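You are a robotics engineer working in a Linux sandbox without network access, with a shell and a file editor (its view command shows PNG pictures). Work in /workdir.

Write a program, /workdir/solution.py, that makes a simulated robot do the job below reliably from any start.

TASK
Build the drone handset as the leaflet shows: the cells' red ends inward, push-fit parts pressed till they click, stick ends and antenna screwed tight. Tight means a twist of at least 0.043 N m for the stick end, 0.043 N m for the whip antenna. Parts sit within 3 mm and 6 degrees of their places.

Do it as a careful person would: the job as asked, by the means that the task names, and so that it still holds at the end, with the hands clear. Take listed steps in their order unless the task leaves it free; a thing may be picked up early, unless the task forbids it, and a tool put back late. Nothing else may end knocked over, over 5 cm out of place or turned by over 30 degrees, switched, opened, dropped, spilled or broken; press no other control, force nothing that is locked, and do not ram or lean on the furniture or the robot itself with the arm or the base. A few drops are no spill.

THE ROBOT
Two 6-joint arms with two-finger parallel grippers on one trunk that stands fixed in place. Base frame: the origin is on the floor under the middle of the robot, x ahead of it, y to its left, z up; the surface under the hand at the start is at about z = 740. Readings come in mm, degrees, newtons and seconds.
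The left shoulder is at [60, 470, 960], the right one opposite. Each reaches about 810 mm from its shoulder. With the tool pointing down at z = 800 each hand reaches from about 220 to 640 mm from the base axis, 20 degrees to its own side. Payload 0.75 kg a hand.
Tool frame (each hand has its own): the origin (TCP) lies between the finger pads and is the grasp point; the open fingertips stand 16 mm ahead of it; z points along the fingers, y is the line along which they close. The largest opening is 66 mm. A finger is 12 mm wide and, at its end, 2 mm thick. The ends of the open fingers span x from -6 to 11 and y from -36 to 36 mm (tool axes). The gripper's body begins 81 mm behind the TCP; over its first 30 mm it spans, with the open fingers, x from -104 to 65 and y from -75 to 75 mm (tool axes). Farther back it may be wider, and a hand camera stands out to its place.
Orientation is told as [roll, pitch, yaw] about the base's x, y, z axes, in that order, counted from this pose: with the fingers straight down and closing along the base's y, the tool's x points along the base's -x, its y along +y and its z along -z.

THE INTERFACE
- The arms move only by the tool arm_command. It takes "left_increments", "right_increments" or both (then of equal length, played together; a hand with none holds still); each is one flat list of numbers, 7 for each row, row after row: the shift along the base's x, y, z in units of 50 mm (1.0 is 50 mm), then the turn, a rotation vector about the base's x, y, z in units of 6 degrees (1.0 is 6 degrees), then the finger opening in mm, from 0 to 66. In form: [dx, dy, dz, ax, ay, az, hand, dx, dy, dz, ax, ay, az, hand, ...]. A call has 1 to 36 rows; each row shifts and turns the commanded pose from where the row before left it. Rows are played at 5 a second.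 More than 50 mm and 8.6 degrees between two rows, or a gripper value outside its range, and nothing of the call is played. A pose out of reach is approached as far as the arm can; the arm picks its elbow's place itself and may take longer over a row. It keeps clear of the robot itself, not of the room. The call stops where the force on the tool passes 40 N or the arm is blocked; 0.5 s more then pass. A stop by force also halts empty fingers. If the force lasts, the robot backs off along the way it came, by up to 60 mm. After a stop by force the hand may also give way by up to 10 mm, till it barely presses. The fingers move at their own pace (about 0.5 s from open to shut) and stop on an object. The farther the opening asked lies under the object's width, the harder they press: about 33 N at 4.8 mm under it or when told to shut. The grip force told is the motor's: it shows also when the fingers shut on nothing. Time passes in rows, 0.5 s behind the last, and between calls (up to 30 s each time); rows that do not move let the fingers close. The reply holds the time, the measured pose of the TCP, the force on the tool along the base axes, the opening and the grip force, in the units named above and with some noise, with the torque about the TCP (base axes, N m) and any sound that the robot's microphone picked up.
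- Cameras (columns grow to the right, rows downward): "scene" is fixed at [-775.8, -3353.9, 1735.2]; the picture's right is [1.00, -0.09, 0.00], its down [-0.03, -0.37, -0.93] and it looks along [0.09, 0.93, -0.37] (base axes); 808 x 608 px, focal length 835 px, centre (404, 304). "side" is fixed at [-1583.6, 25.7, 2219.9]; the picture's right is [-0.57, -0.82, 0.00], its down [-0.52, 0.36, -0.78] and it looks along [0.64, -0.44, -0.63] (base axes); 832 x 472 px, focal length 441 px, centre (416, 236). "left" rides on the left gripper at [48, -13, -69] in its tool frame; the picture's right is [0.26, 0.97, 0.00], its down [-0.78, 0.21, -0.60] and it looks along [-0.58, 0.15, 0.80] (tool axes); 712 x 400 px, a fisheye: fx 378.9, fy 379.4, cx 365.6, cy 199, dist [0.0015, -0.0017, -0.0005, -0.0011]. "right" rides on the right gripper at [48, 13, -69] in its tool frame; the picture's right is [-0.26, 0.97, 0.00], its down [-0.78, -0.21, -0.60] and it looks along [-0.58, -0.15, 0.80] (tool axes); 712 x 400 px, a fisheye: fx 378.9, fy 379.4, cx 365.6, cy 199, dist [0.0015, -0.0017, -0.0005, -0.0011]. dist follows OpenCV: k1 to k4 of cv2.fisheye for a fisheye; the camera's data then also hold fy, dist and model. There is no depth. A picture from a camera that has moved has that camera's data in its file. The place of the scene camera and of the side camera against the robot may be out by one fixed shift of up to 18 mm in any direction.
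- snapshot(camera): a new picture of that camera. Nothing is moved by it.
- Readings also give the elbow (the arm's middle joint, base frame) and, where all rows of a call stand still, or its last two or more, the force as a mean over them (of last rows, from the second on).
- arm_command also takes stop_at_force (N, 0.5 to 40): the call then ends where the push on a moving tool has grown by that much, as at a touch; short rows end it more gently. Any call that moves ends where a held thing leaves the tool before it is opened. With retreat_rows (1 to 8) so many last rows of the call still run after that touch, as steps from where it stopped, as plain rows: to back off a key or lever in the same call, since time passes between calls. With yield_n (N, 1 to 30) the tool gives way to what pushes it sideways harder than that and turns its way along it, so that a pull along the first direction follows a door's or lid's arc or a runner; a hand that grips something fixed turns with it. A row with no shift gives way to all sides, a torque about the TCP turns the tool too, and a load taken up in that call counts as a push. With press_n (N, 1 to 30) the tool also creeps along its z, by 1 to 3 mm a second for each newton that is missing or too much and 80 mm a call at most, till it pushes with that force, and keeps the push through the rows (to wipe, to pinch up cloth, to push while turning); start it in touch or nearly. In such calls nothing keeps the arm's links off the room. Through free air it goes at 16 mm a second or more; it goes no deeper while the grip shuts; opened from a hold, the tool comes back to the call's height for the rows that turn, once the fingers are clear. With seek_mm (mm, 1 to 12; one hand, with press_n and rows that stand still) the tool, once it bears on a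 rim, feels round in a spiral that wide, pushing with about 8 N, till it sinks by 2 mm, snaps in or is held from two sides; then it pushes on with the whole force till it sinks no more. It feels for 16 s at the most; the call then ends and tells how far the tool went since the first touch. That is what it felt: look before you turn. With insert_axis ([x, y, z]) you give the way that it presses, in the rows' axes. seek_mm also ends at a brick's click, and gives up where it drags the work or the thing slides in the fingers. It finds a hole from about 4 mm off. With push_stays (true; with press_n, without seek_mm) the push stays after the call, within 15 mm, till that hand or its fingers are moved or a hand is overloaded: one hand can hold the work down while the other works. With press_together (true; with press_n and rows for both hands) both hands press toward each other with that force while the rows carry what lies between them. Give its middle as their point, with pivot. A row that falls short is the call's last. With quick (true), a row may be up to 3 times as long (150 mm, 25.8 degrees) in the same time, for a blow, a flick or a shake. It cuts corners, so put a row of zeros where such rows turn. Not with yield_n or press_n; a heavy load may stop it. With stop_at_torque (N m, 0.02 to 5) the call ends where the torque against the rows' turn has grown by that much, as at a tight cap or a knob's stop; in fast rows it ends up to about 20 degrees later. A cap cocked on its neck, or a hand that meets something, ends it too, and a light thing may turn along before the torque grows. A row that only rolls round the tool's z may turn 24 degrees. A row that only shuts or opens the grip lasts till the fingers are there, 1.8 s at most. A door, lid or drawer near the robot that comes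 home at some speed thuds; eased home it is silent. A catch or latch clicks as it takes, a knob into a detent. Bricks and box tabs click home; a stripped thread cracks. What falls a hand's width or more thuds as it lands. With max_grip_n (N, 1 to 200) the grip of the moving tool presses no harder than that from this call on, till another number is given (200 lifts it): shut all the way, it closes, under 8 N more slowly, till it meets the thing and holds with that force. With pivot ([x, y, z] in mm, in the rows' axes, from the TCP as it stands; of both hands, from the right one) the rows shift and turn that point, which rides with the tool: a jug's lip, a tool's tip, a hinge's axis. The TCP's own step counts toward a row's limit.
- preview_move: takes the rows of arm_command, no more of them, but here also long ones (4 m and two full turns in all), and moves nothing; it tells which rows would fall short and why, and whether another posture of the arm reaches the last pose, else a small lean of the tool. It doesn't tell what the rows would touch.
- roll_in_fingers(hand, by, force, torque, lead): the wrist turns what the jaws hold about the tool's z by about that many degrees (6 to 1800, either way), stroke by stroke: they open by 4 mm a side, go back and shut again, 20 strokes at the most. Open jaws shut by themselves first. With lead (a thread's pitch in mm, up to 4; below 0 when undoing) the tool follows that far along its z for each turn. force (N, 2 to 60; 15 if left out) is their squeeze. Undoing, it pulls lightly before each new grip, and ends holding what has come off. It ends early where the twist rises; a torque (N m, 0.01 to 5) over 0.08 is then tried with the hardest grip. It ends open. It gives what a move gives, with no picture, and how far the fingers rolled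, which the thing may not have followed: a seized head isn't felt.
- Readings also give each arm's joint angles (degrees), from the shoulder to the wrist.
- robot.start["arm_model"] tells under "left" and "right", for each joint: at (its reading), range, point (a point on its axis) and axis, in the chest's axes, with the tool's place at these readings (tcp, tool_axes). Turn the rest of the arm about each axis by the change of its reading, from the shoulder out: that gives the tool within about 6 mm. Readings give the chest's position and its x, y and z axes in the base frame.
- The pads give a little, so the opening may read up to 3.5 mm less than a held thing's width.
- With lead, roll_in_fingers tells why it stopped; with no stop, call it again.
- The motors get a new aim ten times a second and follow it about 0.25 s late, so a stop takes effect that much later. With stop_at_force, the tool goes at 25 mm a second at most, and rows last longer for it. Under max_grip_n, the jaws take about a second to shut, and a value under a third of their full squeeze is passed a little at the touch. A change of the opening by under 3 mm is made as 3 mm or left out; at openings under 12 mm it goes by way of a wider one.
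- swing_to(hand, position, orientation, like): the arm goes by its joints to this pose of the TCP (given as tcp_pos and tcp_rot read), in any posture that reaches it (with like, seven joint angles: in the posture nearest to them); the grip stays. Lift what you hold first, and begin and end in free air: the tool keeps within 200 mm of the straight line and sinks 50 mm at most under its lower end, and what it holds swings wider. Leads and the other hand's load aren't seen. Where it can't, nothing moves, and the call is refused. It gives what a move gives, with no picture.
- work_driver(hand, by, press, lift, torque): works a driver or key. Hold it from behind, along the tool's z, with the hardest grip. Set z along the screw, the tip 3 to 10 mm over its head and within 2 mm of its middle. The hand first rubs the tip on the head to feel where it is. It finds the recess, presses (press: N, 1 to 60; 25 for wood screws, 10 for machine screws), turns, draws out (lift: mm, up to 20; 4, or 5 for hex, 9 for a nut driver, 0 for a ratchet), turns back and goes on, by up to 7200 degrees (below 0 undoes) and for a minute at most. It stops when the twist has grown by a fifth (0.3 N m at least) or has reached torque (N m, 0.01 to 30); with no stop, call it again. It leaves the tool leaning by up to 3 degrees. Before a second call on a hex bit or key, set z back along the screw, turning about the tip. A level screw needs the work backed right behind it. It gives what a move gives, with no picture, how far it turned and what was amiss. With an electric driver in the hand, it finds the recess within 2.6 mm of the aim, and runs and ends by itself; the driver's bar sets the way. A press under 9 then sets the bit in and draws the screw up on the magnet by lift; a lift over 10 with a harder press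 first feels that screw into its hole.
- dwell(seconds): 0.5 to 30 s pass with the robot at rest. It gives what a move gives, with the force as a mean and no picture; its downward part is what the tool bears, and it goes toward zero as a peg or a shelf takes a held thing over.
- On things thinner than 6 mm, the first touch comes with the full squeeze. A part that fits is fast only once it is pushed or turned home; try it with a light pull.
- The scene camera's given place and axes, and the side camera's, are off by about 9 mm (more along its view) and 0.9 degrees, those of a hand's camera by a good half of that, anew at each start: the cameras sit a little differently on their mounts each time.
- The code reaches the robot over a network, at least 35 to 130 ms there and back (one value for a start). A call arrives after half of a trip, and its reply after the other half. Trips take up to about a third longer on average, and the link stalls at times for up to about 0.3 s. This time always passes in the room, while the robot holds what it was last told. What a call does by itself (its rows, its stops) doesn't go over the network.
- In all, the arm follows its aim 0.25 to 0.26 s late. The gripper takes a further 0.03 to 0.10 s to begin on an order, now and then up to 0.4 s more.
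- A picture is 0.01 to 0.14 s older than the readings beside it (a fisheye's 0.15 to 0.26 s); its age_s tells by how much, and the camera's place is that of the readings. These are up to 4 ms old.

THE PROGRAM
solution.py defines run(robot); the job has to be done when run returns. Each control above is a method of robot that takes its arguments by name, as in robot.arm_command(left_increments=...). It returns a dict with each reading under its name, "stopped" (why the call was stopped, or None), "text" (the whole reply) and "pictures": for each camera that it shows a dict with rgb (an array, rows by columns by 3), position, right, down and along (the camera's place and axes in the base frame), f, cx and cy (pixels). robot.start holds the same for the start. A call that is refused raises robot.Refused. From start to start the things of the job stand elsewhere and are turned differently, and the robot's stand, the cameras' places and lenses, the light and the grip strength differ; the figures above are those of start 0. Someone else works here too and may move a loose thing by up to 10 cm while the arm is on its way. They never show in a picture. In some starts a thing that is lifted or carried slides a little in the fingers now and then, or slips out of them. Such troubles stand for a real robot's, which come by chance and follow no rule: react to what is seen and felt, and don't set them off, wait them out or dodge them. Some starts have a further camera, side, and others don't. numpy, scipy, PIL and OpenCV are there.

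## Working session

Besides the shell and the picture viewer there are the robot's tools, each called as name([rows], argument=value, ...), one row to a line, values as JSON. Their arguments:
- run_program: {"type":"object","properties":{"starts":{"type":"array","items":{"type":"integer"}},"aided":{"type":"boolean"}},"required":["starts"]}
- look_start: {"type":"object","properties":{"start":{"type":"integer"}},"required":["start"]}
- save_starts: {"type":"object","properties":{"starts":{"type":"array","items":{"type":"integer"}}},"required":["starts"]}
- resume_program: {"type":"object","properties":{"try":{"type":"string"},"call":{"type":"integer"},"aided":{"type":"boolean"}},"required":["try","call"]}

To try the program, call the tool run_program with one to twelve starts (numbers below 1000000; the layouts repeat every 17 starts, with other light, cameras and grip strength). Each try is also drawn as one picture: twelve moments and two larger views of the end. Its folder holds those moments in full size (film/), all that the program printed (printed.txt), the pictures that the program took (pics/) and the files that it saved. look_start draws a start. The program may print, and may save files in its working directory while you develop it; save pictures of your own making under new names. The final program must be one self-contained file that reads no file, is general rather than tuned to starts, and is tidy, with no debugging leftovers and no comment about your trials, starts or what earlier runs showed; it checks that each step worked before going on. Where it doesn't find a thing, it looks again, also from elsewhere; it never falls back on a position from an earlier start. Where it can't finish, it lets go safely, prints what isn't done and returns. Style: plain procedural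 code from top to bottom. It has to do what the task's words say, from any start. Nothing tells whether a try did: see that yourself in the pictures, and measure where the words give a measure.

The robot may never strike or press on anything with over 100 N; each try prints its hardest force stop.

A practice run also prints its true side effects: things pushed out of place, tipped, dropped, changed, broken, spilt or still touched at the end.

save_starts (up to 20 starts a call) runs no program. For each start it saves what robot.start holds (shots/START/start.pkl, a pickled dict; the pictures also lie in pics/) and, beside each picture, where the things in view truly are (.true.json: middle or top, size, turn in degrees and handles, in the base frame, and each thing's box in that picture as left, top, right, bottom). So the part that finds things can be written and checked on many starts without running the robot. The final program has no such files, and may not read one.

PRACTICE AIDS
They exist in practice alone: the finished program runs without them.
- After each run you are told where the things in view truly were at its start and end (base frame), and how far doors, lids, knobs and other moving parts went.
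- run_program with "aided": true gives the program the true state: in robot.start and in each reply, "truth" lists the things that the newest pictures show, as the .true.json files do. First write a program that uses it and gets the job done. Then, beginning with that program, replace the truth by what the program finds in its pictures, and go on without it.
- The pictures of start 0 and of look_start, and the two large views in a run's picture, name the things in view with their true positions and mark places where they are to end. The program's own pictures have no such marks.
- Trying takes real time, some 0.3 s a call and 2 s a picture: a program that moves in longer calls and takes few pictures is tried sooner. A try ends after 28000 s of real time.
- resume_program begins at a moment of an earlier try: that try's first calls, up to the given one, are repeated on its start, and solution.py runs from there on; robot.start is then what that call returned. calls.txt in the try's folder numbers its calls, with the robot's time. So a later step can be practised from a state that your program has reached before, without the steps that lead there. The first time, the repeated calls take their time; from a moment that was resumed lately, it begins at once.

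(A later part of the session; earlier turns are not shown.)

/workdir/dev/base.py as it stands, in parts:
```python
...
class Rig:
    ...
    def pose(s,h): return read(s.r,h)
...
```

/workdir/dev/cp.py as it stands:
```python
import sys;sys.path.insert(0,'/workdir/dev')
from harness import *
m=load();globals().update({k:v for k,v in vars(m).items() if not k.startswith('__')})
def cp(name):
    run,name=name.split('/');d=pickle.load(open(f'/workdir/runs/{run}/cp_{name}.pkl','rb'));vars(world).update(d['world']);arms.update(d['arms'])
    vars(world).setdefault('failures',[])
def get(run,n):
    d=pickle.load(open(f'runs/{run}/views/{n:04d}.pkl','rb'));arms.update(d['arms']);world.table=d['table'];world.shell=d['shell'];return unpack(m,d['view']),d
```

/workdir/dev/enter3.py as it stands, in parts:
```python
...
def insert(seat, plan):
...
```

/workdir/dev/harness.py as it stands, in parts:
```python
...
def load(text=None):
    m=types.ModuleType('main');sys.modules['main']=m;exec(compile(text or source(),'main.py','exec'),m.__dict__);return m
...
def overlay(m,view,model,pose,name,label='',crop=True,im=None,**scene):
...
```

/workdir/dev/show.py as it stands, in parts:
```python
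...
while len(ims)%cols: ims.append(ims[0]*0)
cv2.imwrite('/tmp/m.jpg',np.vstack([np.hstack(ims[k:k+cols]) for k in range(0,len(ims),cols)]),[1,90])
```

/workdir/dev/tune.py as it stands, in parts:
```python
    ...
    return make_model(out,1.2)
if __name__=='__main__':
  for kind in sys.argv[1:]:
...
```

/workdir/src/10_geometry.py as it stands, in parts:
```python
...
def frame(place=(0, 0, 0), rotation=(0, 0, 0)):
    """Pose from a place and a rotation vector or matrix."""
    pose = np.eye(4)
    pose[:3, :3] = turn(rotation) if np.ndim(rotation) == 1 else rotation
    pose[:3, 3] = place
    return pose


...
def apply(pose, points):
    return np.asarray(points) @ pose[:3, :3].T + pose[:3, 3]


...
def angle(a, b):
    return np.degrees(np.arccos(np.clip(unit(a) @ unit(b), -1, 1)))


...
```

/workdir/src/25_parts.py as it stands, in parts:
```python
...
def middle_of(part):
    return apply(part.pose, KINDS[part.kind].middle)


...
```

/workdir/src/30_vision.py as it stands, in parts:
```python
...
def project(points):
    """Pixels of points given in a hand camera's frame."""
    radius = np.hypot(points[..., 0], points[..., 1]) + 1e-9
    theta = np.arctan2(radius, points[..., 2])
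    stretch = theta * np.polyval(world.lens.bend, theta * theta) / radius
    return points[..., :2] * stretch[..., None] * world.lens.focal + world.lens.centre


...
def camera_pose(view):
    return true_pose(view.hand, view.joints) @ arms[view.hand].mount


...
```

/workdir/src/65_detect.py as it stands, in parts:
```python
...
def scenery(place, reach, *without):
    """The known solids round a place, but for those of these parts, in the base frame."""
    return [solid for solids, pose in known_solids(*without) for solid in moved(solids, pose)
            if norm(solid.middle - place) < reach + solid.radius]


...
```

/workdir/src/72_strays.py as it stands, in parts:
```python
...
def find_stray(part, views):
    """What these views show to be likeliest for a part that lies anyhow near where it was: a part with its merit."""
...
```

```bash
cd /workdir && cat > dev/stray.py <<'E'
import sys;sys.path.insert(0,'/workdir/dev')
from cp import *
LAST={}
def dbg(tag,p,*a):
    if tag=='stray': LAST['choices']=a[2]
m.debug=dbg
def show(views,part,at=None,w=260,h=200,plain=False):
    ims=[]
    for v in views:
        ic=inv(camera_pose(v))@part.pose
        im=overlay(m,v,MODELS[part.kind],ic if not plain else m.frame((0,0,-999)),None,others=m.scenery(middle_of(part),90,part))
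        u=(project(apply(inv(camera_pose(v)),middle_of(part) if at is None else at))*2).astype(int).clip(0,[1420,798])
        ims.append(np.pad(im,((300,300),(300,300),(0,0)))[u[1]+300-h//2:u[1]+300+h//2,u[0]+300-w//2:u[0]+300+w//2][::-1,::-1])
    while len(ims)<3: ims.append(ims[0]*0)
    return np.hstack(ims[:3])
def case(name):
    run,n=name.split(':');run=glob.glob(f'runs/*{run}')[0][5:] if '_' in run else '043_start'+run
    d=pickle.load(open(f'runs/{run}/stray_{n}.pkl','rb'));got=[get(run,k) for k in d['views']]
    vars(world).update(d['world']);arms.update(d['arms'])
    T=[t for g in got for t in g[1]['truth'] if t['name'].endswith(d['part'].kind) and 'centre' in t]
    t=min(T,key=lambda t:norm(np.array(t['centre'][:2])-middle_of(d['part'])[:2])) if T else None
    return d,[g[0] for g in got],t
def centre(p):
    pts=MODELS[p.kind].points;return apply(p.pose,(pts.min(0)+pts.max(0))/2)
if __name__=='__main__':
    rows=[]
    for name in sys.argv[1:]:
        d,views,t=case(name);t0=time.time()
        best=d['best'] if os.environ.get('OLD') else m.find_stray(d['part'],views)
        print(name,best.kind,f"e{best.edges:.2f} c{best.colours:.2f} m{best.merit:.2f}",'flat' if best.flat else '',f"tilt {angle(best.pose[:3,2],Z):.0f}",*(['true',t['tilt'],'off',(centre(best)-t['centre']).round()] if t else []),f'{time.time()-t0:.0f}s')
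        rows.append(show(views,best,np.array(t['centre']) if t else None).copy());cv2.putText(rows[-1],name,(3,14),0,.5,(0,255,255),1)
    if len(rows)%2: rows.append(rows[0]*0)
    cv2.imwrite('/tmp/m.jpg',np.vstack([np.hstack(rows[k:k+2]) for k in range(0,len(rows),2)]),[1,90])
E
OLD=1 python3 dev/stray.py 12:210 12:235 12:301 12:307 13:242 13:258 13:120 7:546; W=250 ./tr 043_start12 225 228 | cut -c1-200;  W=250 ./tr 043_start12 247 250 | cut -c1-200
```

```text
12:210 display e0.79 c0.54 m1.32  tilt 158 true 156 off [-0. -2.  0.] 0s
12:235 display e0.65 c0.35 m1.08 flat tilt 90 true 90 off [-2.  0.  1.] 0s
12:301 radio module e0.14 c0.00 m0.22 flat tilt 0 true 90 off [-120.   98.   -5.] 0s
12:307 radio module e0.18 c0.05 m0.23  tilt 109 true 90 off [-4. -2. 22.] 0s
13:242 display e0.50 c0.34 m0.84  tilt 60 true 90 off [ 1. -5.  6.] 0s
13:258 display e0.41 c0.41 m0.83  tilt 107 true 180 off [-2.  1.  6.] 0s
13:120 main board e0.58 c0.56 m1.13  tilt 18 true 18 off [-0. -1.  1.] 0s
7:546 switch e0.38 c0.06 m0.52 flat tilt 0 true 0 off [ 0. -0. -0.] 0s
[225] swin l 0 {'position': [436.79652923727406,489.97042231966515,789.1946191154785],'orientation': [5.919871795305292,-61.36685855161893,-95.58495503024227],'like': [-27.7,45.7,0.0,101.6,53.0,80.0,-
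[225] # placed [-0.3 -0.4 0.2 -1.5 0.4 -1.3]
[226] l 2 {'max_grip_n': 200} [431.6,487.4,781.2] [3.1,-62.2,-93.2] F [0.61,0.5,-2.52] g 38.2 0.1 t 470.1 
[227] l 4 [432.0,511.2,797.4] [2.9,-62.3,-93.6] F [-2.3,-4.1,-5.9] g 38.2 0.1 t 471.6 the left forearm leant on something,up to 6 N
[228] l 25 [433.7,510.6,824.7] [3.7,-61.9,-94.8] F [-6.0,-3.8,3.7] g 65.9 0.0 t 482.6 stopped in row 3 (left hand): the arm was blocked; the commanded pose is now the measured one the left forearm lea
[247] swin l 0 {'position': [403.06825716760244,534.0846290075256,779.3390882923379],'orientation': [1.189398140996649,-49.72044667789437,-89.52652298911528],'like': [-32.7,39.7,0.0,107.9,43.8,71.3,-1
[247] # placed [ 0.5 0.5 -0.3 -2. 0.9 -2.4]
[248] l 2 {'max_grip_n': 200} [398.2,531.1,772.3] [-0.7,-50.5,-88.1] F [-1.11,-1.13,-1.59] g 37.8 0.0 t 545.0 stops so far: 1
[249] l 4 [390.9,528.2,784.4] [-4.1,-52.2,-88.3] F [-8.1,-13.5,-13.1] g 37.8 0.1 t 546.3 the left forearm leant on something,up to 25 N / stops so far: 1
[250] l 30 [392.1,529.3,791.0] [-3.4,-51.5,-89.4] F [-2.3,-1.1,2.6] g 65.9 0.0 t 547.7 stopped in row 2 (left hand): the arm was blocked; the commanded pose is now the measured one the left forearm le
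```

View /tmp/m.jpg

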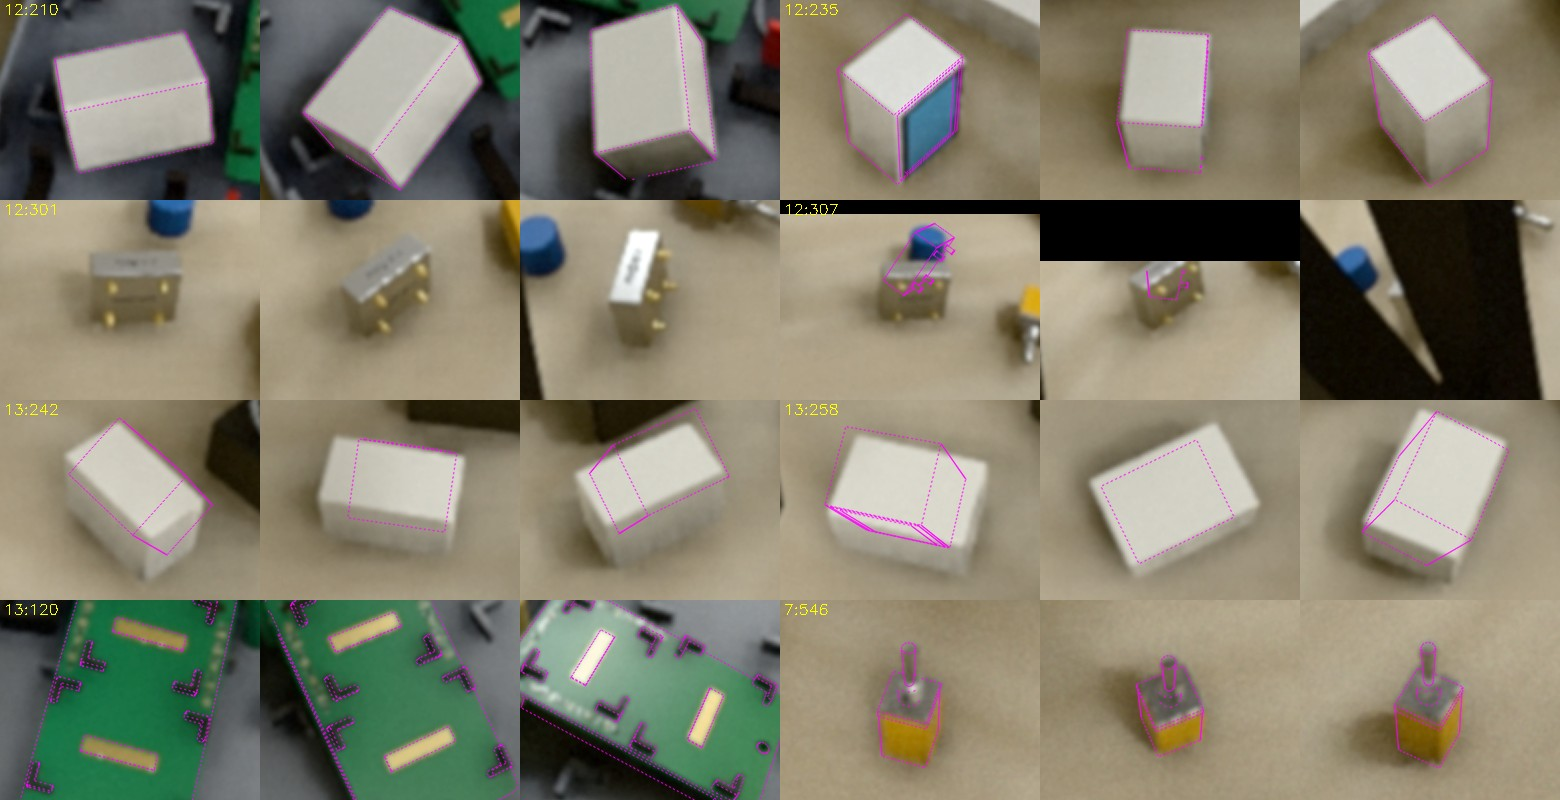

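```bash
cd /workdir && wc src/*.py && cat src/00* src/10_geometry.py src/20_models.py 2>/dev/null
```

```text
   172    895   6734 src/10_geometry.py
   171   1375   9460 src/20_models.py
    88    698   4782 src/25_parts.py
   211   1461  12179 src/30_vision.py
   176   1155   8559 src/40_motion.py
   106    697   5697 src/50_calibration.py
    65    417   3259 src/60_survey.py
   187   1275   9721 src/65_detect.py
    82    520   4407 src/70_map.py
   121    848   6811 src/72_strays.py
   235   1684  12724 src/75_plan.py
   156    949   7552 src/80_handle.py
   216   1375  10758 src/82_fit.py
    69    450   3547 src/85_shell.py
   170    597   5464 src/90_main.py
  2225  14396 111654 total
"""Builds the drone handset.

Both arms are calibrated against the back shell, and the table is surveyed with the hand cameras. Every thing is
located by fitting the edges of a solid model to the pictures. The left arm fits all parts from straight above; parts
that it cannot take that way are first carried over or stood up. Lengths are in mm, angles in degrees, and poses are
4 x 4 matrices in the base frame unless their name says otherwise.
"""
import itertools
from types import SimpleNamespace as Record

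import cv2
import numpy as np
from numpy.linalg import inv, norm
from scipy.optimize import lsq_linear
from scipy.spatial.transform import Rotation

HANDS = ("left", "right")
SIDE = {"left": 1, "right": -1}
X, Y, Z = np.eye(3)

arms = {}
world = Record()


class Trouble(Exception):
    """A step did not work out."""


# ---------------------------------------------------------------- frames

def turn(vector):
    """Rotation matrix of a rotation vector."""
    return Rotation.from_rotvec(vector, degrees=True).as_matrix()


def frame(place=(0, 0, 0), rotation=(0, 0, 0)):
    """Pose from a place and a rotation vector or matrix."""
    pose = np.eye(4)
    pose[:3, :3] = turn(rotation) if np.ndim(rotation) == 1 else rotation
    pose[:3, 3] = place
    return pose


def twist(six):
    """Pose from a rotation vector followed by a shift."""
    return frame(six[3:], six[:3])


def untwist(pose):
    return np.r_[Rotation.from_matrix(pose[:3, :3]).as_rotvec(degrees=True), pose[:3, 3]]


def apply(pose, points):
    return np.asarray(points) @ pose[:3, :3].T + pose[:3, 3]


def shifted(pose, shift):
    return frame(pose[:3, 3] + shift, pose[:3, :3])


def unit(vector):
    return vector / (norm(vector, axis=-1, keepdims=True) + 1e-12)


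def heading(vector):
    return np.degrees(np.arctan2(vector[1], vector[0]))


def angle(a, b):
    return np.degrees(np.arccos(np.clip(unit(a) @ unit(b), -1, 1)))


def spread(rotation, shift, pose=np.eye(4)):
    """Information matrix of a pose that is known to within these deviations along the axes that it is told in."""
    scaled = np.kron(np.eye(2), pose[:3, :3]).T / np.r_[np.broadcast_to(rotation, 3), np.broadcast_to(shift, 3)]
    return scaled @ scaled.T


# ---------------------------------------------------------------- kinematics

UPPER_ARM, FOREARM, WRIST = np.array([60.0, 0, 300]), 300.0, 199.8
JOINT_LOW = np.array([-100, -100, 26, -115, 12, -165])
JOINT_HIGH = np.array([100, 68, 160, 115, 120, 165])
FRICTION = np.array([0.22, 0.7, 0.42, 0.12, 0.1, 0.3])
STICTION = np.array([0.3, 0.85, 0.55, 0.14, 0.1, 0.35])
TOOL_DOWN = np.diag([-1.0, 1, -1])
PLATFORM_FRONT, PLATFORM_TOP = 178, 835
HULL = np.array([(x, side * y, z) for side in (-1, 1) for xs, y, zs in (
    ((-104, 65), 25, (-80, -125)), ((-35, 35), 75, (-63, -100)), ((-35, 35), 35, (-200,))) for x in xs for z in zs], float)


def shoulder(hand):
    return np.array([60, 470 * SIDE[hand], 960.0])


def forward(hand, joints):
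    """Tool pose at one set or a stack of angles of waist, shoulder, elbow, forearm roll, wrist pitch and wrist roll."""
    vectors = joints[..., None] * np.array([Z, Y, Y, Z, Y, Z])
    r = np.moveaxis(turn(vectors.reshape(-1, 3)).reshape(joints.shape + (3, 3)), -3, 0)
    upper = r[0] @ r[1]
    fore = upper @ r[2]
    pose = np.tile(np.eye(4), joints.shape[:-1] + (1, 1))
    pose[..., :3, :3] = fore @ r[3] @ r[4] @ r[5]
    pose[..., :3, 3] = shoulder(hand) + upper @ UPPER_ARM + FOREARM * fore[..., 2] + WRIST * pose[..., :3, 2]
    return pose


def inverse(hand, pose):
    """Joint angles for one tool pose or a stack of them; a pose too far away gives a straight elbow."""
    wrist = pose[..., :3, 3] - WRIST * pose[..., :3, 2] - shoulder(hand)
    upper, crook = norm(UPPER_ARM), np.arctan2(UPPER_ARM[0], UPPER_ARM[2])
    waist = np.arctan2(wrist[..., 1], wrist[..., 0])
    bend = np.arccos(np.clip(((wrist ** 2).sum(-1) - upper ** 2 - FOREARM ** 2) / (2 * upper * FOREARM), -1, 1))
    lean = (np.arctan2(norm(wrist[..., :2], axis=-1), wrist[..., 2])
            - np.arctan2(FOREARM * np.sin(bend), upper + FOREARM * np.cos(bend)))
    (c, s), (up, out) = (np.cos(waist), np.sin(waist)), (np.cos(lean + bend), np.sin(lean + bend))
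    to_forearm = np.moveaxis(np.array([[c * up, s * up, -out], [-s, c, 0 * c], [c * out, s * out, up]]), (0, 1), (-2, -1))
    rest = to_forearm @ pose[..., :3, :3]
    return np.degrees(np.stack([waist, lean - crook, bend + crook, np.arctan2(rest[..., 1, 2], rest[..., 0, 2]),
                                np.arccos(np.clip(rest[..., 2, 2], -1, 1)),
                                np.arctan2(rest[..., 2, 1], -rest[..., 2, 0])], -1))


def true_pose(hand, joints):
    """Where the tool truly is when the motors read these angles."""
    return frame(arms[hand].shift) @ forward(hand, joints + arms[hand].offsets)


def joints_for(hand, pose):
    """What the motors read when the tool truly is at this pose."""
    return inverse(hand, frame(-arms[hand].shift) @ pose) - arms[hand].offsets


def tool_pose(hand):
    return true_pose(hand, arms[hand].joints)


def placed(poses, points):
    """These points at one pose or at each of a stack of poses."""
    return points @ np.swapaxes(poses[..., :3, :3], -1, -2) + poses[..., None, :3, 3]


def leeway(hand, pose):
    """At a tool pose: how far the joints stay from their limits, and the gripper from the robot's platform."""
    joints = joints_for(hand, pose)
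    hull = np.concatenate([placed(pose, HULL), placed(forward(hand, joints), HULL)], -2)
    return (np.minimum(joints - JOINT_LOW, JOINT_HIGH - joints).min(-1),
            np.maximum(hull[..., 0] - PLATFORM_FRONT, hull[..., 2] - PLATFORM_TOP).min(-1))


def reachable(hand, pose, margin=0):
    degrees, millimetres = leeway(hand, pose)
    return degrees > margin and millimetres > 6 * margin


def sag(joints):
    """How far gravity draws each joint beyond its command."""
    upper, fore = np.sin(np.radians([joints[1] + 11.3, joints[1] + joints[2]]))
    return np.array([0, 1.2 * upper + 0.45 * fore, 0.6 * fore, 0, 0, 0])


def note(reading):
    """Takes over the joint angles, finger gaps and forces of a reply, and passes the reply on."""
    for hand in HANDS:
        rotation = Rotation.from_euler("xyz", reading[hand + "_tcp_rot"], degrees=True).as_matrix() @ TOOL_DOWN
        arms[hand].joints = inverse(hand, frame(reading[hand + "_tcp_pos"], rotation))
        arms[hand].gap, arms[hand].force = reading[hand + "_finger_gap"], np.array(reading[hand + "_ft_force"])
        arms[hand].angles, arms[hand].twist = reading[hand + "_joint angles"], reading[hand + "_moment"][2]
    world.clicks += "snap" in reading["text"] or "click" in reading["text"]
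    return reading


# ---------------------------------------------------------------- solid models

TABLE = (0.62, 0.57, 0.46)
BLACK, CHARCOAL, GREY, WHITE = (0.12, 0.11, 0.1), (0.3, 0.32, 0.35), (0.38, 0.39, 0.42), (0.85, 0.84, 0.8)
STEEL, GOLD, YELLOW, RED = (0.55, 0.54, 0.51), (0.72, 0.58, 0.22), (0.8, 0.58, 0.05), (0.65, 0.08, 0.06)
GREEN, BLUE, SKY, HOLE = (0.08, 0.45, 0.22), (0.08, 0.28, 0.58), (0.2, 0.5, 0.65), (0.25, 0.22, 0.15)
FLOOR = 6.5


def loft(low, top, colour, round_=False, edges=True):
    """Convex solid between two polygons, as its face planes and its edges with the faces that meet there."""
    low, top = np.array(low, float), np.array(top, float)
    count = len(low)
    k, following = np.arange(count), np.roll(np.arange(count), -1)
    middle = (low.mean(0) + top.mean(0)) / 2
    caps = [np.cross(ring - middle, ring[following] - middle).sum(0) for ring in (low, top)]
    normals = unit(np.vstack([np.cross(low[following] - top, top[following] - low)] + caps))
    anchors = np.vstack([low, low[0], top[0]])
    normals *= np.sign(((anchors - middle) * normals).sum(1))[:, None]
    return Record(normals=normals, levels=(normals * anchors).sum(1), middle=middle, colour=colour, edges=edges,
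                  radius=norm(np.vstack([low, top]) - middle, axis=1).max(),
                  starts=np.vstack([low, top, low]), ends=np.vstack([low[following], top[following], top]),
                  faces=np.c_[np.r_[k, k, k], np.r_[0 * k + count, 0 * k + count + 1, (k - 1) % count]],
                  smooth=np.r_[np.zeros(2 * count, bool), np.full(count, round_)])


def prism(polygon, z0, z1, colour, **kind):
    return loft([(*p, z0) for p in polygon], [(*p, z1) for p in polygon], colour, **kind)


def box(x, y, width, depth, z0, z1, colour, **kind):
    corners = np.array([[-1, -1], [1, -1], [1, 1], [-1, 1]]) * [width / 2, depth / 2] + [x, y]
    return prism(corners, z0, z1, colour, **kind)


def circle(degrees):
    return np.c_[np.cos(np.radians(degrees)), np.sin(np.radians(degrees))]


def rod(x, y, radius, z0, z1, colour, top_radius=None, edges=True):
    count = 12 if radius < 4 else 24 if radius < 10 else 40
    ring = circle(np.arange(count) * 360 / count) * (1.5 - np.cos(np.pi / count) / 2)
    return loft([(*p, z0) for p in ring * radius + [x, y]], [(*p, z1) for p in ring * (top_radius or radius) + [x, y]],
                colour, True, edges)


def curved_wall(x, y, inner, outer, z0, z1, colour, degrees):
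    ring = circle(degrees)
    return [prism(np.array([a * inner, a * outer, b * outer, b * inner]) + [x, y], z0, z1, colour, round_=True)
            for a, b in zip(ring, ring[1:])]


def quadrants(x, y):
    return [(x, y), (-x, y), (-x, -y), (x, -y)]


def plate(width, depth, radius, z0, z1, colour):
    corners = [corner + radius * circle(90 * k + np.arange(0, 91, 30))
               for k, corner in enumerate(quadrants(width / 2 - radius, depth / 2 - radius))]
    return prism(np.vstack(corners), z0, z1, colour, round_=True)


def brackets(x, y, half_width, half_depth, wall, leg, z0, z1, colour):
    solids = []
    for a, b in quadrants(1, 1):
        solids += [box(x + a * (half_width + wall / 2), y + b * (half_depth + wall - leg / 2), wall, leg, z0, z1, colour),
                   box(x + a * (half_width + wall - leg / 2), y + b * (half_depth + wall / 2), leg, wall, z0, z1, colour)]
    return solids


def moved(solids, pose):
    result = []
    for solid in solids:
        copy = Record(**vars(solid))
        copy.starts, copy.ends, copy.middle = (apply(pose, p) for p in (solid.starts, solid.ends, solid.middle))
        copy.normals = solid.normals @ pose[:3, :3].T
        copy.levels = solid.levels + copy.normals @ pose[:3, 3]
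        result.append(copy)
    return result


def make_model(solids, step, slack=0.4):
    """Solids together with evenly spaced points on their edges, which may be out by `slack`."""
    drawn = [solid for solid in solids if solid.edges]
    starts, ends, smooth = (np.concatenate([getattr(s, key) for s in drawn]) for key in ("starts", "ends", "smooth"))
    normals = np.concatenate([solid.normals[solid.faces] for solid in drawn])
    lengths = norm(ends - starts, axis=1)
    counts = np.maximum(1, np.round(lengths / step)).astype(int)
    edge = np.repeat(np.arange(len(counts)), counts)
    share = (np.arange(len(edge)) - np.repeat(np.cumsum(counts) - counts, counts) + 0.5) / counts[edge]
    return Record(solids=solids, points=starts[edge] + (ends - starts)[edge] * share[:, None], smooth=smooth[edge],
                  tangents=unit(ends - starts)[edge], normals=normals[edge], lengths=(lengths / counts)[edge], slack=slack)


def finger_solids(gap):
    """The two wedge-shaped fingers, in the tool frame."""
    solids = []
    for side in (-1, 1):
        for z0, z1, edges in ((15, -38, True), (-38, -72, False)):
            back = np.array([15 - z0, 15 - z1, 15 - z1, 15 - z0])
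            x = np.array([-1.1, -1.1, 9.1, 9.1]) + back * [-0.355, -0.355, 0.195, 0.195]
            inner = gap / 2 + 0.1 * back
            solids.append(loft(np.c_[x, side * inner, 15 - back],
                               np.c_[x, side * (inner + 1.25 + 0.36 * back), 15 - back], BLACK, edges=edges))
        hub = rod(22, 54, 9.5, side * (gap / 2 + 6), side * (gap / 2 + 24), BLACK, edges=False)
        solids += moved([hub, box(12, 70, 34, 24, side * (gap / 2 + 6), side * (gap / 2 + 30), BLACK, edges=False)],
                        frame(rotation=-90 * X))
    return solids


def back_shell_solids():
    """The back shell: origin on the table under its middle, x along its long side, y toward the antenna."""
    solids = [box(0, 0, 180, 136, 0, FLOOR, (0.33, 0.34, 0.37), edges=False)]
    for k, corner in enumerate(quadrants(84.5, 62.7)):
        solids += curved_wall(*corner, 4.9, 7, 4.5, 18.1, GREY, 90 * k + np.arange(0, 91, 30))
    for s in (-1, 1):
        solids += [box(0, s * 68.65, 169, 2.1, 4.5, 18.1, GREY), box(s * 90.45, 0, 2.1, 125.4, 4.5, 18.1, GREY),
                   rod(s * 24, 54, 5.4, FLOOR, 30.5, GREEN), rod(s * 24, 54, 2.85, 30.5, 45.1, STEEL),
                   box(s * 18.6, -48, 2.2, 13.7, FLOOR, 25.4, RED), box(s * 87.4, -48, 2, 13.7, FLOOR, 25.4, BLACK),
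                   rod(s * 17, 39, 1.25, FLOOR, 14.1, STEEL)]
        solids += brackets(s * 55, 3, 23.6, 23.6, 2.2, 11, FLOOR, 13.4, GREY)
        solids += [box(s * x, -48, 5.7, 19.1, FLOOR, 11.6, BLACK) for x in (34, 72)]
        for t in (-1, 1):
            solids += [box(s * 36, t * 65.3, 11.8, 2.3, FLOOR, 23.3, GREY),
                       box(s * 87.3, t * 30, 2.3, 5.8, FLOOR, 23.3, GREY)]
            solids += [box(s * x, -48 + t * 10.85, 5.7, 2.6, FLOOR, 20.7, BLACK) for x in (34, 72)]
            for x in (49, 74):
                solids += [box(s * x + t * 8.5, 52, 1.8, 18.8, FLOOR, 15.2, BLACK),
                           box(s * x, 52 + t * 8.5, 18.8, 1.8, FLOOR, 15.2, BLACK)]
    solids += [rod(0, 57, 4.2, FLOOR, 38.8, GOLD), rod(0, 57, 3, 38.8, 45.6, GOLD), rod(0, -28, 1.25, FLOOR, 14.1, STEEL)]
    return solids + curved_wall(0, -50, 13.8, 16.2, FLOOR, 10.5, GREY, np.arange(0, 361, 22.5))


def front_shell_solids():
    holes = [(0, 57, 4.85)] + [(s * x, y, radius) for s in (-1, 1)
                               for x, y, radius in ((55, 3, 21), (74, 52, 4.25), (49, 52, 4.25), (24, 54, 3.65))]
    return ([plate(184, 140, 8.3, 0, 20, WHITE), box(0, 24, 14.4, 24, 20, 31.6, BLACK),
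             box(0, -10, 40.1, 28.2, 20, 20.05, HOLE)] + [rod(*hole, 20, 20.05, HOLE) for hole in holes])


def board_solids():
    return ([plate(43.9, 75.9, 2.2, 6.9, 8.1, GREEN), box(0, 1, 41, 56, 0, 6.9, BLACK),
             rod(0, -34, 1.75, 8.1, 8.15, BLACK)] + [box(0, y, 20.2, 4.4, 8.1, 8.3, GOLD) for y in (-16, 18.8)]
            + brackets(0, 18.8, 14.6, 12.6, 1.5, 6.4, 8.1, 11.4, BLACK)
            + brackets(0, -16, 19.55, 13.55, 1.5, 6.4, 8.1, 11.4, BLACK))


SOLIDS = {
    "back shell": back_shell_solids(),
    "front shell": front_shell_solids(),
    "main board": board_solids(),
    "display": [box(0, 0, 38, 26.1, 0, 21.2, WHITE), box(0, 0, 35.5, 23.6, 21.2, 21.3, BLACK),
                box(0, 0, 32.2, 19.3, 21.2, 21.4, SKY)],
    "radio module": [box(0, 0, 28, 24, 0, 10, STEEL)] + [rod(*p, 1, 10, 13.6, GOLD) for p in quadrants(8.1, 8.1)],
    "fan": [box(0, 0, 22.6, 22.6, 0, 8, (0.16, 0.16, 0.16)), rod(0, 0, 4.1, 8, 8.1, CHARCOAL)],
    "cell": moved([rod(0, 0, 8.6, -32.2, 20.4, (0.15, 0.6, 0.28)), rod(0, 0, 8.6, 20.4, 32.1, RED)],
                  frame((0, 0, 9), 90 * Y)),
    "speaker": [rod(0, 0, 13, 0, 10.9, STEEL), rod(0, 0, 11.4, 10.9, 11, BLACK)],
    "switch": [box(0, 0, 13.7, 13.7, 0, 22.6, YELLOW), box(0, 0, 14, 14, 22.6, 25.3, STEEL),
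               rod(0, 0, 3.1, 25.3, 32.3, STEEL), rod(0, 0, 1.2, 32.3, 47.5, STEEL, 1.8)],
    "gimbal": [box(0, 0, 45.8, 45.8, 0, 24, BLACK), rod(0, 0, 20.5, 24, 29.7, BLACK, edges=False),
               rod(0, 0, 20.6, 29.5, 29.8, STEEL), rod(0, 0, 18.6, 29.8, 29.9, BLACK),
               rod(0, 0, 16, 29.9, 35, BLACK, 6, edges=False), rod(0, 0, 3.6, 35, 37, STEEL),
               rod(0, 0, 2.2, 37, 46.5, STEEL)],
    "knob": [rod(0, 0, 8.45, 0, 14.3, BLUE)],
    "stick end": [rod(0, 0, 6.25, 0, 19.9, RED)],
    "antenna": [rod(0, 0, 6.4, 0, 11, GOLD), rod(0, 0, 5.5, 11, 68, BLACK, 5.2), rod(0, 0, 5.2, 68, 72, BLACK, 2.5)],
}
MODELS = {kind: make_model(solids, 2.5 if "shell" in kind else 1.2) for kind, solids in SOLIDS.items()}
```

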